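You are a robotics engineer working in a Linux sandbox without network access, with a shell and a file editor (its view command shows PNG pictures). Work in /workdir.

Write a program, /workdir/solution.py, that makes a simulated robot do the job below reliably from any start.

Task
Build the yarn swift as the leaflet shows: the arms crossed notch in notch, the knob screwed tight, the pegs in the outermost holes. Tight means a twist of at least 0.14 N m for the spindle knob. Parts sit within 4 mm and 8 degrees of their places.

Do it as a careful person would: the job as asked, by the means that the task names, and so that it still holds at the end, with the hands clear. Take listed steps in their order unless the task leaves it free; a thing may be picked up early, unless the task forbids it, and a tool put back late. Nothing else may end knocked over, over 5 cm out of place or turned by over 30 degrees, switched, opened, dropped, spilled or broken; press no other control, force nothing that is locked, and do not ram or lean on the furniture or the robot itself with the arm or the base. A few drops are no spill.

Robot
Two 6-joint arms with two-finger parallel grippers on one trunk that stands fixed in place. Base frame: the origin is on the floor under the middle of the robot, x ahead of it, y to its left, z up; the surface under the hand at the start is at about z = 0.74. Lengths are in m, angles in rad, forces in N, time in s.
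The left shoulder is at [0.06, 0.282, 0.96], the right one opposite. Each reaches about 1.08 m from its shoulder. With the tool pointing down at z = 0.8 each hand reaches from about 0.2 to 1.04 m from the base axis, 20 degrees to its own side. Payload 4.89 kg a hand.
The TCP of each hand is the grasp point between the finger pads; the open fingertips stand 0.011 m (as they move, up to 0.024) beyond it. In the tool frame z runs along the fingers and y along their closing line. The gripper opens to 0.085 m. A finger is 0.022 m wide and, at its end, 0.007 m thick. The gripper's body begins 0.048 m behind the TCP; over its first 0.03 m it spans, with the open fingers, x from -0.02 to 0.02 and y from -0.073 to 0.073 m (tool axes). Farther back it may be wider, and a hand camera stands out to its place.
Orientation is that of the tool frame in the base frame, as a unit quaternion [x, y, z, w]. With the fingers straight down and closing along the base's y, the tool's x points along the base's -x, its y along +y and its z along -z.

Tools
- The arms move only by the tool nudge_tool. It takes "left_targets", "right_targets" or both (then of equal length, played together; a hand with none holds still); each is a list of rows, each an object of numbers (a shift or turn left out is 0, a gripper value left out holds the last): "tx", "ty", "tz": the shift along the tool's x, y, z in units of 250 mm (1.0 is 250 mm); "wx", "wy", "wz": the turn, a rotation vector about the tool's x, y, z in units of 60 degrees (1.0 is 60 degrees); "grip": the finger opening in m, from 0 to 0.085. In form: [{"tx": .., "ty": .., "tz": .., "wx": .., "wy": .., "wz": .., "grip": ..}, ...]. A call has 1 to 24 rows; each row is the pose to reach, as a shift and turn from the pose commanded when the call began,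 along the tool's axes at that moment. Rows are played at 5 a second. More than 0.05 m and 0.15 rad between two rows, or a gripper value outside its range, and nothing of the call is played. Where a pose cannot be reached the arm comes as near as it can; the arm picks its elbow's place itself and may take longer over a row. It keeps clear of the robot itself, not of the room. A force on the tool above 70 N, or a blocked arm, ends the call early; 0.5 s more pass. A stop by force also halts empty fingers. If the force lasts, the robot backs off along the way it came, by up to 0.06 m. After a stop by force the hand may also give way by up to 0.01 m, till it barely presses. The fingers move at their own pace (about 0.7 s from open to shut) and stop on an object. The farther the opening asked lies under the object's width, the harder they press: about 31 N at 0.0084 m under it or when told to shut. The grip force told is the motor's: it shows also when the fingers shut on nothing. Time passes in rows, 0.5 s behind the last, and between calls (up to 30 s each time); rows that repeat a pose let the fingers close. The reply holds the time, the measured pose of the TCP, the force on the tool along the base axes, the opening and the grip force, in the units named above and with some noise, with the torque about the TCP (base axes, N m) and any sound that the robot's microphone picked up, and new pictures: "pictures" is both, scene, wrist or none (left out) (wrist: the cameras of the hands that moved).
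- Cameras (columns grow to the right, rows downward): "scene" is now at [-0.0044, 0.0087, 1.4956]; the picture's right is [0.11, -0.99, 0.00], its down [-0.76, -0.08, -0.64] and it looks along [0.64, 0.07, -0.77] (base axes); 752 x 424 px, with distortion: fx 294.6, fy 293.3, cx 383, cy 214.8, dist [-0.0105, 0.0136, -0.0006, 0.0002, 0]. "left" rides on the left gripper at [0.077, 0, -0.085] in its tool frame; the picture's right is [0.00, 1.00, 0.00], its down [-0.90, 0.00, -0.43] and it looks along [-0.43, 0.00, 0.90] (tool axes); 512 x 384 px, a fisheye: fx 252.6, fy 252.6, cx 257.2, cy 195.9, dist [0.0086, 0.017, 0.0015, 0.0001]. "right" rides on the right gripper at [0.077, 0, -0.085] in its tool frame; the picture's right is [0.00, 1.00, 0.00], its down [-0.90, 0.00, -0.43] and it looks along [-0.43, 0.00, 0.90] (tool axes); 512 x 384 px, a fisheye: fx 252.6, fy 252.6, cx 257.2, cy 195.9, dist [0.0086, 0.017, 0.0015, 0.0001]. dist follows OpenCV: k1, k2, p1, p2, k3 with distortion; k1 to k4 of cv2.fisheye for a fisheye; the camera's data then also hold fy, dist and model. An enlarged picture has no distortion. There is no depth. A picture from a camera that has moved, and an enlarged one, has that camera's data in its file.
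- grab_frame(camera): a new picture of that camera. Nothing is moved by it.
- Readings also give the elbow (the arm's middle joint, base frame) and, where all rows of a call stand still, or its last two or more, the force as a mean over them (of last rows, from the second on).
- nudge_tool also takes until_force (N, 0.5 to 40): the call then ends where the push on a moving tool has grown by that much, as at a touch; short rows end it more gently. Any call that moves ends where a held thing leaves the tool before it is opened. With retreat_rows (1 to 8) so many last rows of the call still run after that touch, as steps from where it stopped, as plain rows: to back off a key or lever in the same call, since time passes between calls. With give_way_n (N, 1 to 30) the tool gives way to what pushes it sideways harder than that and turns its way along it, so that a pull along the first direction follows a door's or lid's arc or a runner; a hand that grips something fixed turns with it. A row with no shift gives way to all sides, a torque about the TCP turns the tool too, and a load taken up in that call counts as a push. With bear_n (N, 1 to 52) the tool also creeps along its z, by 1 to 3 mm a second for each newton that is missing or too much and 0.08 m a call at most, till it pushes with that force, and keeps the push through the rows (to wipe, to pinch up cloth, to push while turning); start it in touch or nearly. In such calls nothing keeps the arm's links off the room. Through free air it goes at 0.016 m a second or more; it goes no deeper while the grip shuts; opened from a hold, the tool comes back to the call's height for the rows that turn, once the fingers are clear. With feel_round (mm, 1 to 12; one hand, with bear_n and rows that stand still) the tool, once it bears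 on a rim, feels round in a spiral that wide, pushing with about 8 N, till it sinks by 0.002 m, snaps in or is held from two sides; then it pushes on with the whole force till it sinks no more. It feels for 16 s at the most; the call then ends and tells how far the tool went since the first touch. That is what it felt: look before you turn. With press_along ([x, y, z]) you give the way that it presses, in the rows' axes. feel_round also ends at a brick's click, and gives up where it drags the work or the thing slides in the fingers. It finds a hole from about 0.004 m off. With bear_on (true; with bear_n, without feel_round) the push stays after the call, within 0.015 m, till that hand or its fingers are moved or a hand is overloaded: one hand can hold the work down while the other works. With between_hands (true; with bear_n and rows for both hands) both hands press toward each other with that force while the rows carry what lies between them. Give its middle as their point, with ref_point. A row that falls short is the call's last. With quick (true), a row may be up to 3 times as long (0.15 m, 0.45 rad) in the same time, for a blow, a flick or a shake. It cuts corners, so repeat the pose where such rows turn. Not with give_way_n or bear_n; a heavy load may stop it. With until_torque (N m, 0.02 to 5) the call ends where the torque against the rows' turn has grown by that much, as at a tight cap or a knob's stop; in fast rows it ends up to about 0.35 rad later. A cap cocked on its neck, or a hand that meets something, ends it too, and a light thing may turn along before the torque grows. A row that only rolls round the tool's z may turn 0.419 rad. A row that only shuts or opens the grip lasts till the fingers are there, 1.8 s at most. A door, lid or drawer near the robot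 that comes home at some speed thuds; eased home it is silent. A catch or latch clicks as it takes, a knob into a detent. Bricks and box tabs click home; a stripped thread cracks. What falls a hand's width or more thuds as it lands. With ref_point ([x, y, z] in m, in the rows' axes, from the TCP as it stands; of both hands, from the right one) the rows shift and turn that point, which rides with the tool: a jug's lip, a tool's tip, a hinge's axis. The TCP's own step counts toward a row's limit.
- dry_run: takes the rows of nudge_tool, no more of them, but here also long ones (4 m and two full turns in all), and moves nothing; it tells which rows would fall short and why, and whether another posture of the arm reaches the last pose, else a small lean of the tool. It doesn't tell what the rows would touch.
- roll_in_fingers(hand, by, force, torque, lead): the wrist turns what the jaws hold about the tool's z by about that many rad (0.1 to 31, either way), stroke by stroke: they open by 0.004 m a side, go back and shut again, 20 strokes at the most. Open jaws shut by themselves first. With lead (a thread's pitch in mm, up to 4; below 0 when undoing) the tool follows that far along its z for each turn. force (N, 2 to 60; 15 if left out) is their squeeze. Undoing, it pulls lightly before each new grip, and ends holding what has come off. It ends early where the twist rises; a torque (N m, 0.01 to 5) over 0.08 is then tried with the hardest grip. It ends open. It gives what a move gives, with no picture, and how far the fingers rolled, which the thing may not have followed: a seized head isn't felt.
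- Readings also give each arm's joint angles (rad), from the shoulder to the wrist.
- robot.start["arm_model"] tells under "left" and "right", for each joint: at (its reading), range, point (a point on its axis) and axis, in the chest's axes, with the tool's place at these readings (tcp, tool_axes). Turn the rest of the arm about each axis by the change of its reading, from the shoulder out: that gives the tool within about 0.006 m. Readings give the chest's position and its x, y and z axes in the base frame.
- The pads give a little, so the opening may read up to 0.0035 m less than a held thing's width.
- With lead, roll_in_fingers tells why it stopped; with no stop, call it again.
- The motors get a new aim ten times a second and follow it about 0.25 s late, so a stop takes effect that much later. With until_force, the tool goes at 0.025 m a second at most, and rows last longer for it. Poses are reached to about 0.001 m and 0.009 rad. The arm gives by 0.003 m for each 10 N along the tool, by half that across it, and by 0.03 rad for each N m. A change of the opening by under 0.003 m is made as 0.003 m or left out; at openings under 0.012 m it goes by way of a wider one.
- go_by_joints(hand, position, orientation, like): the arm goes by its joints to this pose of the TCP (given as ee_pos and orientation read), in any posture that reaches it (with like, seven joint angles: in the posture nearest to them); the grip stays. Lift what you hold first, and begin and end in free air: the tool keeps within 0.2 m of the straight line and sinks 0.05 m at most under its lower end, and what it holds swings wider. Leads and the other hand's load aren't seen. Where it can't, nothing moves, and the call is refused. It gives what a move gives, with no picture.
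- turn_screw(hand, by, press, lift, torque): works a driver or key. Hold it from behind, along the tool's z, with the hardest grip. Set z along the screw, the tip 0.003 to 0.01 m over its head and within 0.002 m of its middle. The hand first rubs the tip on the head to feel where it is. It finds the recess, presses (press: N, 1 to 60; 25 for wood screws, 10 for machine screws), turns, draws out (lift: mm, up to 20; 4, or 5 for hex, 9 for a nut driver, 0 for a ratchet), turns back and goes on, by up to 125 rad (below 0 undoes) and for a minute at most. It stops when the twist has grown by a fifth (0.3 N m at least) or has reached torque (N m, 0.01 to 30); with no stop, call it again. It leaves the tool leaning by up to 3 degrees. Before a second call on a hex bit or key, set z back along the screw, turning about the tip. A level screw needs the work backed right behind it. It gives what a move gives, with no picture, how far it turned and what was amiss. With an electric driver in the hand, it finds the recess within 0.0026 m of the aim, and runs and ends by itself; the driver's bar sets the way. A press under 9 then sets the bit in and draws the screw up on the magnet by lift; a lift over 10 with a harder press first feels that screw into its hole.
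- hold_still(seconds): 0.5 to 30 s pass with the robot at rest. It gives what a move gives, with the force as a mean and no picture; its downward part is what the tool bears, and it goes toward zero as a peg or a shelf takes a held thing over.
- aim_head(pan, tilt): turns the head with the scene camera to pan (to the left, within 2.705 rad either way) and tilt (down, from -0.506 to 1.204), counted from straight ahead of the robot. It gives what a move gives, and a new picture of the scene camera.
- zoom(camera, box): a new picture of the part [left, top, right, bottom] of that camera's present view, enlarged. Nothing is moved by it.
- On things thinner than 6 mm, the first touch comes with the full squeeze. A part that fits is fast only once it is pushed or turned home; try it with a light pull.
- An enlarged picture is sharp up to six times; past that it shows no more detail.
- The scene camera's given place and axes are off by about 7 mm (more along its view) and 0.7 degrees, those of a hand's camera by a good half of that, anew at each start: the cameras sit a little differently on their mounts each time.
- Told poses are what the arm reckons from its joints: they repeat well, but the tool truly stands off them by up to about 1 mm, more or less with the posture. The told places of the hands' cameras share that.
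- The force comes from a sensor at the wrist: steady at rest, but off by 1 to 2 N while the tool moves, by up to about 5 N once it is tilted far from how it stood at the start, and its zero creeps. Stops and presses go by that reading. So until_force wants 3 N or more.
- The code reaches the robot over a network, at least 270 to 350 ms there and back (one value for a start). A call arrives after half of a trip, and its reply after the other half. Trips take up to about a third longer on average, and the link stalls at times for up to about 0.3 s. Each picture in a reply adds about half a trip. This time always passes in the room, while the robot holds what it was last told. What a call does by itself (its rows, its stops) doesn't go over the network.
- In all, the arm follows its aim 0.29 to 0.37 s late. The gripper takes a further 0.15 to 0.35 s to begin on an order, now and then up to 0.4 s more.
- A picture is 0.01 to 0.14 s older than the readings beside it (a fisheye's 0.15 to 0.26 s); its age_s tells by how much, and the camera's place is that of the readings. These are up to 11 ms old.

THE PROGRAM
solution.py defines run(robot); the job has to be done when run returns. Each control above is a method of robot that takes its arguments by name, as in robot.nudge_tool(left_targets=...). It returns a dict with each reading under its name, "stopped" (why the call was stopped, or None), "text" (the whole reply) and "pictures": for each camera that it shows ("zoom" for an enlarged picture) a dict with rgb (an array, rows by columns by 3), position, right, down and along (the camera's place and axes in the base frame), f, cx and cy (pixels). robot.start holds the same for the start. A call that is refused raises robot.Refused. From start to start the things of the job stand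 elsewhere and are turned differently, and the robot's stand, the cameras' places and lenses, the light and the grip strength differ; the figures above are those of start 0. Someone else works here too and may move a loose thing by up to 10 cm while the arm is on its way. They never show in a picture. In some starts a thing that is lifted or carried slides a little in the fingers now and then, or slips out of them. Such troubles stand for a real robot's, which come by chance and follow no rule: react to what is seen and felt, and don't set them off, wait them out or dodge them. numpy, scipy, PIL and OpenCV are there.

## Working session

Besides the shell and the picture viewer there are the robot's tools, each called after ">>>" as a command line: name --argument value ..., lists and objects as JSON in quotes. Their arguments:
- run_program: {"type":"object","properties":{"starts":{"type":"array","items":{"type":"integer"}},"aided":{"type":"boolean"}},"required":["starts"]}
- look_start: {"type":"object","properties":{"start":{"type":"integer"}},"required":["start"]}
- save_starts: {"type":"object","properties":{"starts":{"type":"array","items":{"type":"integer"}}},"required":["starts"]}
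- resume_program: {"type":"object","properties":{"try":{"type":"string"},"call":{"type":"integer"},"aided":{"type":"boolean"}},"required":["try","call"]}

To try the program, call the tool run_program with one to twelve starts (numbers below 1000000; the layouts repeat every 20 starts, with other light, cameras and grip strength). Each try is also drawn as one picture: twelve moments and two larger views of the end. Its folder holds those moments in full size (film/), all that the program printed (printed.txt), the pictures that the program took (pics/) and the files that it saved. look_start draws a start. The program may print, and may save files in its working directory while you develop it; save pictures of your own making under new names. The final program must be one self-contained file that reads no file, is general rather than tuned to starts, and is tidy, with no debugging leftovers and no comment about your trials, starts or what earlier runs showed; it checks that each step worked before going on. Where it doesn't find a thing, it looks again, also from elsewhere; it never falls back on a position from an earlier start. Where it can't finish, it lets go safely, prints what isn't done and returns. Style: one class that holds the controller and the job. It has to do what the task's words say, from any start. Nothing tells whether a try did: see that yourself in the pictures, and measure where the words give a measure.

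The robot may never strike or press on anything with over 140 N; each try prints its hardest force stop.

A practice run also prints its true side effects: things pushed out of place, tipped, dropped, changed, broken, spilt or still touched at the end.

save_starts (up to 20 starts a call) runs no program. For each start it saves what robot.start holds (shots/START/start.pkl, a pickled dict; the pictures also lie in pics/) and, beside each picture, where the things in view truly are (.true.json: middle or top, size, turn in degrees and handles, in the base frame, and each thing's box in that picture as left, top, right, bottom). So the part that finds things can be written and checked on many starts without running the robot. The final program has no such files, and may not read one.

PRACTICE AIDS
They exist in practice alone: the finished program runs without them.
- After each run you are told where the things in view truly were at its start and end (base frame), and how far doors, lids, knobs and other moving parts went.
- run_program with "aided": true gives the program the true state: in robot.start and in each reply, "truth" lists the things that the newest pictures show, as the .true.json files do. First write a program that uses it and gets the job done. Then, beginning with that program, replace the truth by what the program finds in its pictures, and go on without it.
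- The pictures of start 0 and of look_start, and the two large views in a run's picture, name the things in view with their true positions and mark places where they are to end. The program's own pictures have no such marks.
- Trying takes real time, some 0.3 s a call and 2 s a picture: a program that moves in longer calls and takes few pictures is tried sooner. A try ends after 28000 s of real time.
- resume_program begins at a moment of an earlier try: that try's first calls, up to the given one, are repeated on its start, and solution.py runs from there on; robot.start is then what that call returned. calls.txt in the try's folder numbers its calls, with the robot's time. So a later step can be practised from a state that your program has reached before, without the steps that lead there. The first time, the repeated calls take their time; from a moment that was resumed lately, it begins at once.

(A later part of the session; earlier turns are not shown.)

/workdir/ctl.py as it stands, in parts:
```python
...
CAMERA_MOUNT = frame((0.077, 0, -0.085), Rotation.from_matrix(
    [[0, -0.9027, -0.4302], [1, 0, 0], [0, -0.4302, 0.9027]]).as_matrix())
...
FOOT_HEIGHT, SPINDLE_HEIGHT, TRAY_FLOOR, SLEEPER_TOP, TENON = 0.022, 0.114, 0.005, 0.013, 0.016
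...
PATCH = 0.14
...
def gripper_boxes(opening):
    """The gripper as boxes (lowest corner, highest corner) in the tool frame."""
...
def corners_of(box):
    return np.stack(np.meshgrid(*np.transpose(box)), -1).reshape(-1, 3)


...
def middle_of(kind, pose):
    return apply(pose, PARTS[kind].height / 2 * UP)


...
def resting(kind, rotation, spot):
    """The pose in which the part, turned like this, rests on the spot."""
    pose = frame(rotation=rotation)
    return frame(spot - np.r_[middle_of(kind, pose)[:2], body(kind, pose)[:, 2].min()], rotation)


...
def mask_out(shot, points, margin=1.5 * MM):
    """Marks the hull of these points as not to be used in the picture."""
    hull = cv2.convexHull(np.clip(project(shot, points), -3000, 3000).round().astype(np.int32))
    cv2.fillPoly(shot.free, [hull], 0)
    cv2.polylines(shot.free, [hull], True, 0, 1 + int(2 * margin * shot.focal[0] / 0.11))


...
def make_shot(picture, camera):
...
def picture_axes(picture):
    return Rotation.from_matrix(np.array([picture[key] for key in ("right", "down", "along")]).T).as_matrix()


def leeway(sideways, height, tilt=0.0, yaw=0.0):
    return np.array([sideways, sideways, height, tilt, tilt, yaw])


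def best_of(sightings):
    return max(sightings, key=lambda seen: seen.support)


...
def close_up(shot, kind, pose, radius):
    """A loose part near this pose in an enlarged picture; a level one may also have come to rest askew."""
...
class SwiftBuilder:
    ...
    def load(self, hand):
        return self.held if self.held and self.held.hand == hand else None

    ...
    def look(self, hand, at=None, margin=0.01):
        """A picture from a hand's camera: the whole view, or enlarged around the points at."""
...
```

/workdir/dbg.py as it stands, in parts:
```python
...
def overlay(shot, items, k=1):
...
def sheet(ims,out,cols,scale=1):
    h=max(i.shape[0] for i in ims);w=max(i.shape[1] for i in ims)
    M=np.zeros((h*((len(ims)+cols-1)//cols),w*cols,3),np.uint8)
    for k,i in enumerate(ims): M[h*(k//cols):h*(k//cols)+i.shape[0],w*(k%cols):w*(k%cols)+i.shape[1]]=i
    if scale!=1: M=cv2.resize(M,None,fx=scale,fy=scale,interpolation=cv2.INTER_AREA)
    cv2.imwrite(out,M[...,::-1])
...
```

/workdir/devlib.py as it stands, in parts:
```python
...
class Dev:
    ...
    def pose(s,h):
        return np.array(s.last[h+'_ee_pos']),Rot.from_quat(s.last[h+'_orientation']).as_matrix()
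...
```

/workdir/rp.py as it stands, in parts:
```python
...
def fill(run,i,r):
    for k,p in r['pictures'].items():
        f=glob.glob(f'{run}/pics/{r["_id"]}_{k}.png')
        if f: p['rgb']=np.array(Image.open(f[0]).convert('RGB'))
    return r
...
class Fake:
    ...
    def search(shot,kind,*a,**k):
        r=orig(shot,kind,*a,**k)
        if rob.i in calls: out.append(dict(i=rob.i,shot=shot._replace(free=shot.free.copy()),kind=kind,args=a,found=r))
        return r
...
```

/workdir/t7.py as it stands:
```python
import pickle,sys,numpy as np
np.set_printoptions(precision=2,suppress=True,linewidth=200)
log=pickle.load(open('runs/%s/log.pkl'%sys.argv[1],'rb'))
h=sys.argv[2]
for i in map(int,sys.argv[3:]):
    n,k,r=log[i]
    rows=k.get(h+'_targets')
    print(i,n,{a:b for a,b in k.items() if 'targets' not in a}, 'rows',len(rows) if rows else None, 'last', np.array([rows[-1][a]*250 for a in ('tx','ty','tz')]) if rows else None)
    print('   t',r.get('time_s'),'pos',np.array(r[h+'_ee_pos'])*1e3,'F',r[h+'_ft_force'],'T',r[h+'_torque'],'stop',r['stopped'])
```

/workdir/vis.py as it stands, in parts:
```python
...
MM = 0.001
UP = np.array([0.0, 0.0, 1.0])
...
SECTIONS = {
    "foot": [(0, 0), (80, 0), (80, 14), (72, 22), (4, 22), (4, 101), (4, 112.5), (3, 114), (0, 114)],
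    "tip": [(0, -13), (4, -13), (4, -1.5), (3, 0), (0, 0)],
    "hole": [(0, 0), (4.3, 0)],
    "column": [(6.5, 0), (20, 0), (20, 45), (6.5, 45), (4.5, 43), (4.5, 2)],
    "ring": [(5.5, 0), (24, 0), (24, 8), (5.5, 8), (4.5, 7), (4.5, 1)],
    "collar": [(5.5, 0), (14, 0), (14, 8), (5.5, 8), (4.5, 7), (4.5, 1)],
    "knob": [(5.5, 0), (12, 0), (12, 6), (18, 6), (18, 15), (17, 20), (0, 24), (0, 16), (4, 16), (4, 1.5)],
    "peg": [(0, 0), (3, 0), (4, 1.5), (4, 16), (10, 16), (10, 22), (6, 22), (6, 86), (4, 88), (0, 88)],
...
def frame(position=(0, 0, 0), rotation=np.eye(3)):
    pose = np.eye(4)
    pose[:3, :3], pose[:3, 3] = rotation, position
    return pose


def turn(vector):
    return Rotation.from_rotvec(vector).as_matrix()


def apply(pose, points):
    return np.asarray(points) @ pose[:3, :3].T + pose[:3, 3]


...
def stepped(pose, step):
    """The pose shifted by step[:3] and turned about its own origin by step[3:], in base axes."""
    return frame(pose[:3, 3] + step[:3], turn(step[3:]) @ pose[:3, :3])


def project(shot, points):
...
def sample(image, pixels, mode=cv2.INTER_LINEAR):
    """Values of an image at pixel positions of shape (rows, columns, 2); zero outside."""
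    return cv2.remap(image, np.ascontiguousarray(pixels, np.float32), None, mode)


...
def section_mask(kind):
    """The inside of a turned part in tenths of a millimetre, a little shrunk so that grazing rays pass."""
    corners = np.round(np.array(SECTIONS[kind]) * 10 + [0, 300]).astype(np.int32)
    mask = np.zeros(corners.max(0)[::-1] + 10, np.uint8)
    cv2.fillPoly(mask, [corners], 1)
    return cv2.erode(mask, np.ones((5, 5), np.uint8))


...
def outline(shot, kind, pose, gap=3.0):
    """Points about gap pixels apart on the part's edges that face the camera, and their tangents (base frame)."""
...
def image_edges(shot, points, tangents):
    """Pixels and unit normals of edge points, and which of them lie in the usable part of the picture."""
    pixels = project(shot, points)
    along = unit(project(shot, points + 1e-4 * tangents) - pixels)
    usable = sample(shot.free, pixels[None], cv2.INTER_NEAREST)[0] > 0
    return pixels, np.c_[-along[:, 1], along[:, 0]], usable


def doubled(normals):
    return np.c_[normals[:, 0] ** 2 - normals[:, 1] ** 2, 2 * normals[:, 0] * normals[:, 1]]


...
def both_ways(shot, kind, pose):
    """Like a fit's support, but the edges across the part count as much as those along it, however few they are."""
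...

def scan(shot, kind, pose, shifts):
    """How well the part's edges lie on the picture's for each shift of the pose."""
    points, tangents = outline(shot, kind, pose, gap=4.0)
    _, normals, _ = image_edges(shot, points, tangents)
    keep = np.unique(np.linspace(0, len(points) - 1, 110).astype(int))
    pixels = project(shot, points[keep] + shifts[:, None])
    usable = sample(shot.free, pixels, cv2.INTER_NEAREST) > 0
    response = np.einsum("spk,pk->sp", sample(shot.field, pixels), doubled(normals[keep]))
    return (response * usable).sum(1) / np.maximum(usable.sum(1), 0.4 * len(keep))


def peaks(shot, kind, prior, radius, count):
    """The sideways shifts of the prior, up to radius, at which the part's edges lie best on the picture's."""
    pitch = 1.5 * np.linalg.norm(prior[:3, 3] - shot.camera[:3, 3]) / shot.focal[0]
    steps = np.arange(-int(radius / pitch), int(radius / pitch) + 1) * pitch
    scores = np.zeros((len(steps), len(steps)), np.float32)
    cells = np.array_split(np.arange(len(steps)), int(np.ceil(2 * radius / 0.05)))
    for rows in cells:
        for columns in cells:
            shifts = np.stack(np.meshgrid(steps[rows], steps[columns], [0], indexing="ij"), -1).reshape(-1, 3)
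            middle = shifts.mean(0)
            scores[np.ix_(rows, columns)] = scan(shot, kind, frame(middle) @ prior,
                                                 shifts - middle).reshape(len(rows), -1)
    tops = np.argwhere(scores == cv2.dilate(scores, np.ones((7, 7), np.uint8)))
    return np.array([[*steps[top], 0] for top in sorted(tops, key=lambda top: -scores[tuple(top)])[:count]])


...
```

View /workdir/tmp/a.png

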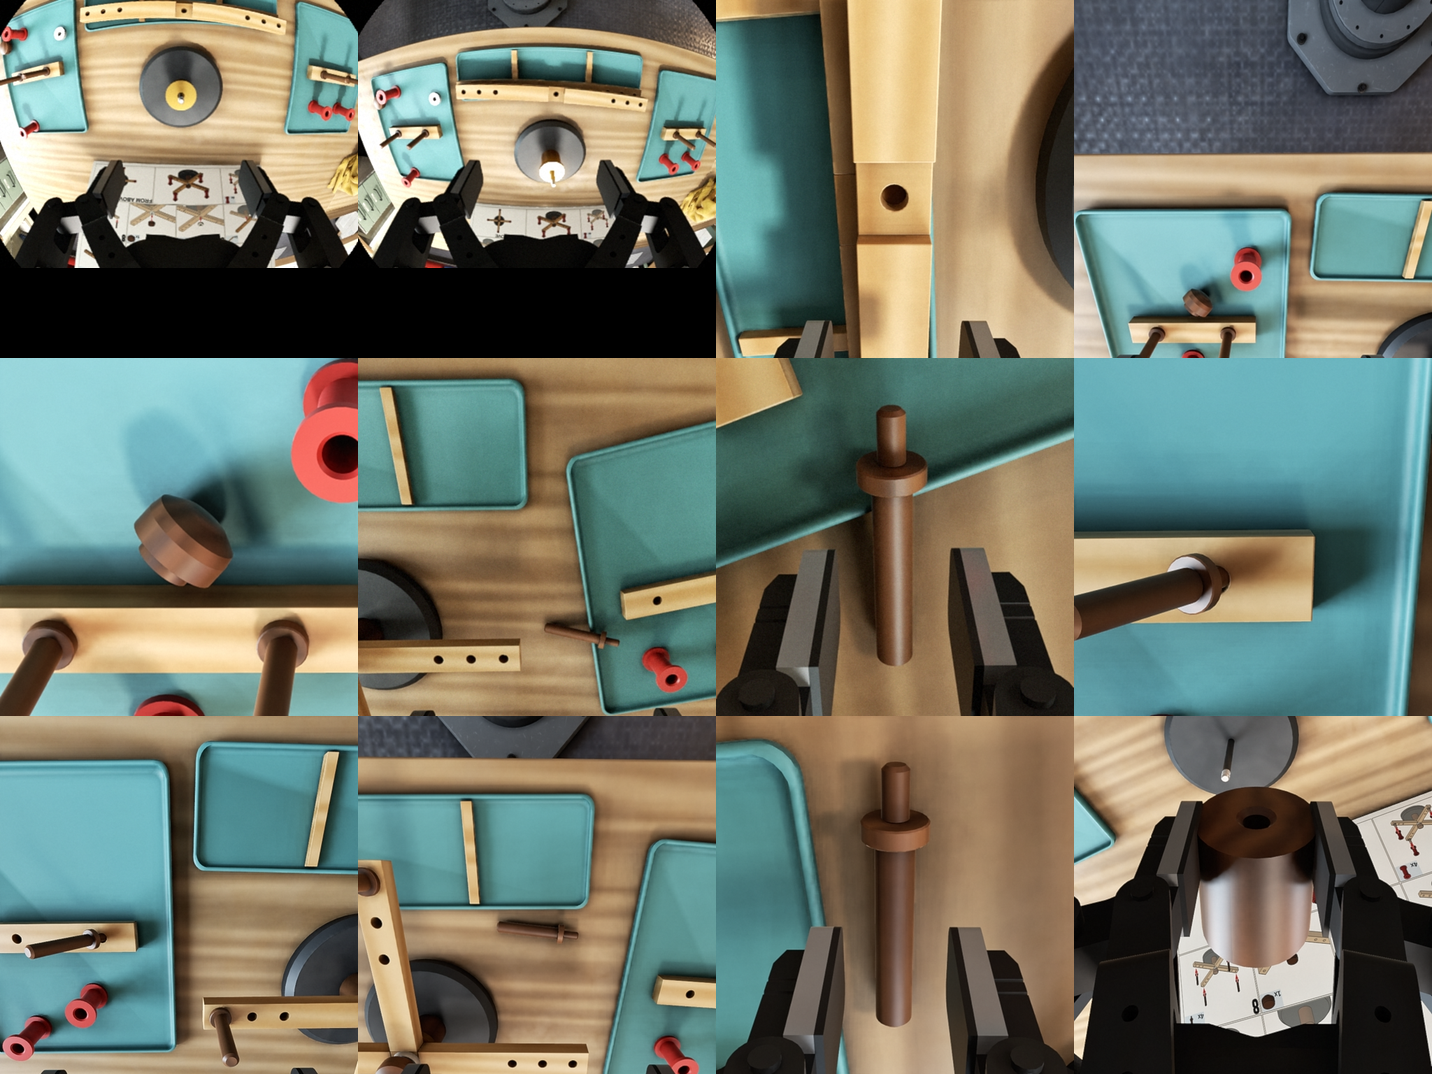

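```bash
cd /workdir && cat > grab.py <<'E'
"""grab.py RUN calls... : the shots that look() made at these calls -> tmp/shots_RUN.pkl (replays with cheap searches cached)"""
import rp,sys,pickle,numpy as np,re
from ctl import *
def shots(run,calls):
    run='runs/'+run; log=rp.load(run); txt=open(run+'/printed.txt').read(); out={}
    ms=[np.array(m.split(),float)*1e-3 for m in re.findall(r'mount \[([^\]]*)\]',txt)][-2:]
    mount={'right':stepped(CAMERA_MOUNT,ms[0][:6]),'left':stepped(CAMERA_MOUNT,ms[1][:6])}
    off={'right':np.zeros(3),'left':ms[0][6:]-ms[1][6:]}
    reading={}
    for i,(n,k,r) in enumerate(log):
        if isinstance(r,dict): reading.update(r)
        if i in calls:
            hand=k['camera']; pic=list(rp.fill(run,i,r)['pictures'].values())[0]
            tool=frame(reading[hand+'_ee_pos']+off[hand],picture_axes(pic)@CAMERA_MOUNT[:3,:3].T)
            shot=make_shot(pic,tool@mount[hand])
            for box in gripper_boxes(reading[hand+'_gripper_width']): mask_out(shot,apply(tool,corners_of(box)))
            out[i]=(shot,r.get('truth'))
    return out
E
cat > t15.py <<'E'
import grab,dbg
from ctl import *
np.set_printoptions(precision=2,suppress=True,linewidth=200)
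S=grab.shots('016_start6',[238,242]); ims=[]
print([t for t in S[238][1] if 'knob' in str(t)])
for i,(shot,_) in S.items():
    c=[close_up(shot,"knob",resting("knob",turn(np.radians(y)*UP)@turn([np.pi/2,0,0]),np.array([.557,-.382,.745])),0.004) for y in range(-150,-120,10)]
    for b in c: print(i,middle_of("knob",b.pose)*1e3,b.pose[:3,2],b.support,both_ways(shot,"knob",b.pose))
    b=best_of(c); ims.append(dbg.overlay(shot,[("knob",b.pose)],3)[400:1100,400:1100])
dbg.sheet(ims,'tmp/a.png',2)
E
python3 t15.py; python3 t7.py 016_start11 left 431 432 | cut -c1-130; python3 t7.py 016_start13 left 419 420 | cut -c1-130; grep "grasp peg\|pick peg" runs/016_start13/printed.txt | sed -n 9,14p | cut -c1-170
```

```text
[{'name': 'spindle knob', 'centre': [0.557, -0.382, 0.763], 'size': [0.036, 0.036, 0.024], 'yaw': -99.0, 'tilt': 101, 'foot_top_z': [0.739, 0.787]}]
238 [ 561.97 -384.84  759.38] [-0.5   0.87  0.03] 0.21406727828746178 0.21488532866506116
238 [ 552.49 -381.82  767.35] [-0.67  0.73 -0.11] 0.3582089552238806 0.1354138877360378
238 [ 557.62 -381.76  762.31] [-0.71  0.68 -0.16] 0.7083333333333334 0.6844677788782431
242 [ 560.03 -386.23  756.71] [-0.49  0.87  0.05] 0.21254355400696864 0.21011224902569448
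242 [ 556.25 -378.28  771.45] [-0.68  0.72 -0.13] 0.46153846153846156 0.36839419880650365
242 [ 557.23 -377.69  770.79] [-0.72  0.68 -0.13] 0.45987654320987653 0.3343233311082231
431 nudge_tool {} rows 2 last [-6.34 -0.44 24.54]
   t 1654.9 pos [616.3 335.2 802.4] F [0.2, 0.4, 0.3] T [0.0, 0.05, 0.03] stop None
432 nudge_tool {'until_force': 5.0} rows 9 last [-6.92 -0.18 26.86]
   t 1657.9 pos [616.5 335.3 777.3] F [0.7, 0.3, 1.4] T [-0.02, 0.14, 0.03] stop stopped in row 9 (left hand): the force on the to
419 nudge_tool {} rows 3 last [-2.94 -0.13 30.43]
   t 1336.0 pos [546.9  71.5 785.6] F [0.0, -0.5, 0.5] T [0.06, -0.02, 0.01] stop None
420 nudge_tool {'until_force': 5.0} rows 9 last [-0.66  0.   21.12]
   t 1338.9 pos [547.2  71.3 768. ] F [-0.5, -0.4, 0.3] T [0.03, -0.03, -0.02] stop stopped in row 9 (left hand): the force on the
#327 grasp peg yaw -96.0 tilt 0.0 (0.012, 0.0) (np.True_, np.True_, np.float64(0.01033166807270404)) 0.012
#330 pick peg <[550.25 109.11 745.43] ax [ -93.47 -995.4 ] h -5.4 s 0.72> [-1.01 -1.09 -2.13]
#341 grasp peg yaw -95.0 tilt 0.0 (0.012, 0.0) (np.True_, np.False_, np.float64(-0.0016644605993819922)) 0.0
#344 pick peg <[550.35 110.01 746.88] ax [ -93.92 -995.08] h -5.4 s 0.69> [-0.18 -1.   -4.77]
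#355 grasp peg yaw -95.0 tilt 0.0 (0.012, 0.0) (np.True_, np.False_, np.float64(-0.0013666024618534315)) 0.00029632287783141543
#358 pick peg <[550.46 110.27 748.52] ax [ -93.55 -994.76] h -5.4 s 0.69> [ 0.25 -0.93 -4.01]
```

View /workdir/tmp/a.png

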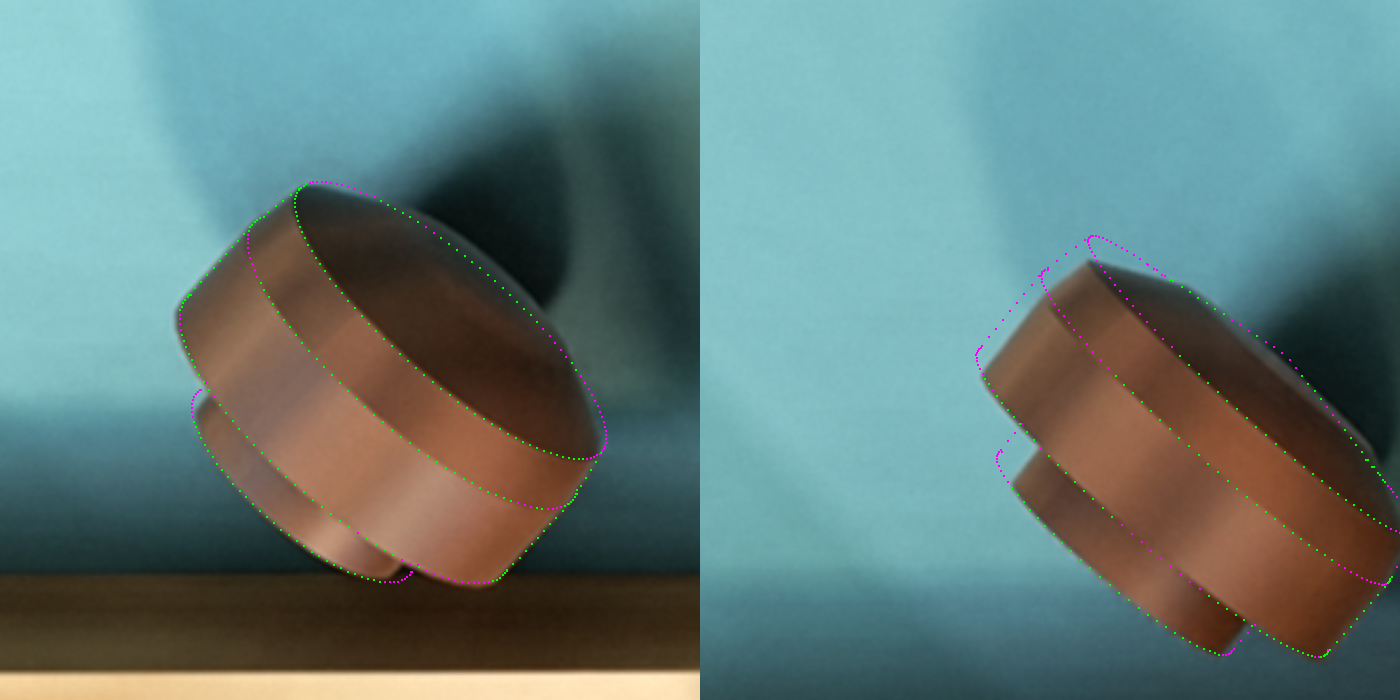

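```bash
cd /workdir && grep -c . /dev/null; cat > t16.py <<'E'
import grab,pickle,cProfile,pstats
from ctl import *
S=grab.shots('016_start11',[444]); shot=S[444][0]; centre=np.array([.62,.34,.74])
def f():
    for yaw in np.radians(np.arange(0,60,6)):
        search(shot,"peg",resting("peg",turn(yaw*UP)@turn([1.63,0,0]),centre+TRAY_FLOOR*UP),PATCH,leeway(1,0.004,0.03,0.1))
cProfile.run('f()','tmp/prof'); pstats.Stats('tmp/prof').sort_stats('cumtime').print_stats(14)
print(shot.rgb.shape,shot.focal)
E
python3 t16.py | cut -c1-130 | tail -24; python3 - <<'E'
import rp
log=rp.load('runs/016_start11'); 
for i in (444,): print(log[i][2]['truth'])
log=rp.load('runs/016_start12'); print([t for t in log[300][2]['truth'] if 'peg' in t['name']])
E
```

```text
0

         902783 function calls in 6.583 seconds

   Ordered by: cumulative time
   List reduced from 208 to 14 due to restriction <14>

   ncalls  tottime  percall  cumtime  percall filename:lineno(function)
        1    0.000    0.000    6.583    6.583 {built-in method builtins.exec}
        1    0.000    0.000    6.582    6.582 <string>:1(<module>)
        1    0.000    0.000    6.582    6.582 /workdir/t16.py:4(f)
       10    0.001    0.000    6.577    0.658 /workdir/vis.py:268(search)
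       10    0.058    0.006    6.192    0.619 /workdir/vis.py:252(peaks)
      360    0.975    0.003    6.006    0.017 /workdir/vis.py:241(scan)
     1620    2.605    0.002    2.605    0.002 /workdir/vis.py:60(project)
      450    0.130    0.000    1.342    0.003 /workdir/vis.py:154(outline)
     8550    0.108    0.000    0.969    0.000 /workdir/vis.py:126(turned_edges)
     1800    0.006    0.000    0.666    0.000 /workdir/vis.py:71(sample)
      360    0.558    0.002    0.558    0.002 {built-in method numpy._core._multiarray_umath.c_einsum}
     3631    0.069    0.000    0.556    0.000 /workdir/vis.py:113(circle)
     1800    0.536    0.000    0.536    0.000 {remap}


(512, 512, 3) [423.7 423.7]
[{'name': 'swift foot', 'centre': [0.61, 0.088, 0.797], 'size': [0.16, 0.16, 0.114], 'yaw': -90.0, 'tilt': 0, 'foot_top_z': [0.74, 0.854]}, {'name': 'spindle column', 'centre': [0.61, 0.088, 0.784], 'size': [0.04, 0.04, 0.045], 'yaw': -126.0, 'tilt': 180, 'foot_top_z': [0.762, 0.807]}, {'name': 'thrust ring', 'centre': [0.61, 0.088, 0.811], 'size': [0.048, 0.048, 0.008], 'yaw': -98.0, 'tilt': 0, 'foot_top_z': [0.807, 0.815]}, {'name': 'nylon collar', 'centre': [0.61, 0.088, 0.837], 'size': [0.028, 0.028, 0.008], 'yaw': 92.0, 'tilt': 0, 'foot_top_z': [0.833, 0.841]}, {'name': 'swift arm', 'centre': [0.61, 0.088, 0.824], 'size': [0.36, 0.026, 0.018], 'yaw': -90.0, 'tilt': 0, 'foot_top_z': [0.815, 0.833]}, {'name': 'swift arm', 'centre': [0.609, 0.088, 0.824], 'size': [0.36, 0.026, 0.018], 'yaw': -179.0, 'tilt': 180, 'foot_top_z': [0.815, 0.833]}, {'name': 'swift peg', 'centre': [0.617, 0.334, 0.757], 'size': [0.02, 0.02, 0.088], 'yaw': 9.0, 'tilt': 105, 'foot_top_z': [0.732, 0.782]}, {'name': 'yarn roller', 'centre': [0.636, 0.518, 0.772], 'size': [0.032, 0.032, 0.054], 'yaw': -79.0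, 'tilt': 0, 'foot_top_z': [0.745, 0.799]}, {'name': 'swift peg', 'centre': [0.774, 0.09, 0.861], 'size': [0.02, 0.02, 0.088], 'yaw': -91.0, 'tilt': 0, 'foot_top_z': [0.817, 0.905]}, {'name': 'yarn roller', 'centre': [0.654, 0.43, 0.772], 'size': [0.032, 0.032, 0.054], 'yaw': -79.0, 'tilt': 0, 'foot_top_z': [0.745, 0.799]}, {'name': 'swift peg', 'centre': [0.445, 0.086, 0.861], 'size': [0.02, 0.02, 0.088], 'yaw': -49.0, 'tilt': 0, 'foot_top_z': [0.817, 0.905]}, {'name': 'yarn roller', 'centre': [0.676, -0.219, 0.772], 'size': [0.032, 0.032, 0.054], 'yaw': 71.0, 'tilt': 0, 'foot_top_z': [0.745, 0.799]}, {'name': 'swift peg', 'centre': [0.61, -0.078, 0.861], 'size': [0.02, 0.02, 0.088], 'yaw': -70.0, 'tilt': 0, 'foot_top_z': [0.817, 0.905]}, {'name': 'yarn roller', 'centre': [0.607, -0.265, 0.772], 'size': [0.032, 0.032, 0.054], 'yaw': 61.0, 'tilt': 0, 'foot_top_z': [0.745, 0.799]}, {'name': 'spindle knob', 'centre': [0.61, 0.088, 0.854], 'size': [0.036, 0.036, 0.024], 'yaw': 19.0, 'tilt': 0, 'foot_top_z': [0.842, 0.866]}, {'name': 'swift peg tray', 'centre': [0.55, -0.242, 0.751], 'size': [0.24, 0.3, 0.023], 'yaw': -90.0, 'tilt': 0, 'foot_top_z': [0.74, 0.763]}]
[{'name': 'swift peg', 'centre': [0.444, -0.013, 0.861], 'size': [0.02, 0.02, 0.088], 'yaw': -121.0, 'tilt': 0, 'foot_top_z': [0.817, 0.905]}, {'name': 'swift peg', 'centre': [0.774, -0.011, 0.861], 'size': [0.02, 0.02, 0.088], 'yaw': -108.0, 'tilt': 0, 'foot_top_z': [0.817, 0.905]}, {'name': 'swift peg', 'centre': [0.549, -0.317, 0.797], 'size': [0.02, 0.02, 0.088], 'yaw': -89.0, 'tilt': 31, 'foot_top_z': [0.753, 0.84]}, {'name': 'swift peg', 'centre': [0.61, -0.177, 0.861], 'size': [0.02, 0.02, 0.088], 'yaw': -79.0, 'tilt': 0, 'foot_top_z': [0.817, 0.905]}]
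```

```bash
cd /workdir && python3 - <<'E'
s=open('vis.py').read()
def rep(a,b):
    global s
    assert s.count(a)==1,(s.count(a),a)
    s=s.replace(a,b)
rep('(5.5, 0), (12, 0), (12, 6), (18, 6)','(5.5, 0), (11, 0), (11, 6), (18, 6)')
old=s[s.index("def scan("):s.index("def peaks(")]
rep(old,'''def scan(shot, kind, pose, shifts):
    """How well the part's edges lie on the picture's for each small shift of the pose."""
    points, tangents = outline(shot, kind, pose, gap=4.0)
    keep = np.unique(np.linspace(0, len(points) - 1, 110).astype(int))
    pixels, normals, _ = image_edges(shot, points[keep], tangents[keep])
    slopes = (project(shot, points[keep] + MM * np.eye(3)[:, None]) - pixels).reshape(3, -1) / MM
    pixels = (np.float32(shifts) @ np.float32(slopes) + np.float32(pixels).ravel()).reshape(len(shifts), -1, 2)
    usable = sample(shot.free, pixels, cv2.INTER_NEAREST).sum(1)
    response = sample(shot.field, pixels).reshape(len(shifts), -1) @ np.float32(doubled(normals)).ravel()
    return response / np.maximum(usable, 0.4 * len(keep))


''')
rep('''    pitch = 1.5 * np.linalg.norm(prior''','''    shot = shot._replace(field=shot.field * shot.free[..., None])
    pitch = 1.5 * np.linalg.norm(prior''')
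open('vis.py','w').write(s)
E
python3 t16.py | grep "function calls"; cat > t17.py <<'E'
import grab,dbg,vis
from ctl import *
np.set_printoptions(precision=2,suppress=True,linewidth=200)
S=grab.shots('016_start6',[238,242,211]); ims=[]
for sec in ([(5.5, 0), (11, 0), (11, 6), (18, 6), (18, 15), (17, 20), (0, 24), (0, 16), (4, 16), (4, 1.5)],
  [(5.5, 0), (10, 0), (10, 6), (18, 6), (18, 15), (17, 20), (0, 24), (0, 16), (4, 16), (4, 1.5)],
  [(5.5, 0), (11, 0), (11, 6), (18, 6), (18, 16), (17, 20), (0, 24), (0, 16), (4, 16), (4, 1.5)],
  [(5.5, 0), (11, 0), (11, 6), (18, 6), (18, 15), (17, 20), (7,23.5),(0, 24), (0, 16), (4, 16), (4, 1.5)],
  [(5.5, 0), (11, 0), (11, 6), (18, 6), (18, 15), (17, 20), (6,24),(0, 24), (0, 16), (4, 16), (4, 1.5)]):
  SECTIONS['knob']=sec; section_mask.cache_clear()
  for i in (238,242):
    shot=S[i][0]
    c=[search(shot,"knob",resting("knob",turn(np.radians(y)*UP)@turn([np.radians(101),0,0]),np.array([.557,-.382,.745])),0.004,leeway(.005,.002,.1,.05))[0] for y in range(-140,-125,5)]
    b=best_of(c); print(i,middle_of("knob",b.pose)*1e3,b.pose[:3,2],b.support,both_ways(shot,"knob",b.pose))
    if len(ims)<2: ims.append(dbg.overlay(shot,[("knob",b.pose)],3)[500:1200,450:1150])
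  print('  standing',search(S[211][0],"knob",frame((.5353,-.4894,.745)),0.004,leeway(.005,.003))[0].support)
dbg.sheet(ims,'tmp/a.png',2,0.8)
E
python3 t17.py
```

```text
         902745 function calls in 2.535 seconds
238 [ 557.78 -382.04  762.91] [-0.7   0.69 -0.19] 0.8558558558558559 0.8705829839563896
242 [ 557.89 -381.99  762.76] [-0.7   0.69 -0.19] 0.7114754098360656 0.7303785372300832
  standing 0.9371069182389937
238 [ 557.82 -382.07  762.83] [-0.7   0.68 -0.19] 0.7173252279635258 0.7387403045904075
242 [ 557.99 -382.16  762.76] [-0.7   0.69 -0.2 ] 0.6733333333333333 0.6375722290704059
  standing 0.9371069182389937
238 [ 557.8  -382.05  762.89] [-0.7   0.68 -0.2 ] 0.7395209580838323 0.7800091278197971
242 [ 557.92 -381.87  762.99] [-0.7   0.69 -0.19] 0.5756578947368421 0.5720065012520372
  standing 0.7888198757763976
238 [ 557.77 -382.04  762.94] [-0.7   0.69 -0.19] 0.7430025445292621 0.7732303144353013
242 [ 557.92 -382.09  762.6 ] [-0.7   0.69 -0.19] 0.6808510638297872 0.7194052124144799
  standing 0.6866359447004609
238 [ 557.73 -382.01  762.99] [-0.7   0.69 -0.19] 0.7441860465116279 0.7797906866157871
242 [ 557.93 -382.08  762.58] [-0.7   0.69 -0.19] 0.72 0.7334754166576741
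  standing 0.7122302158273381
```

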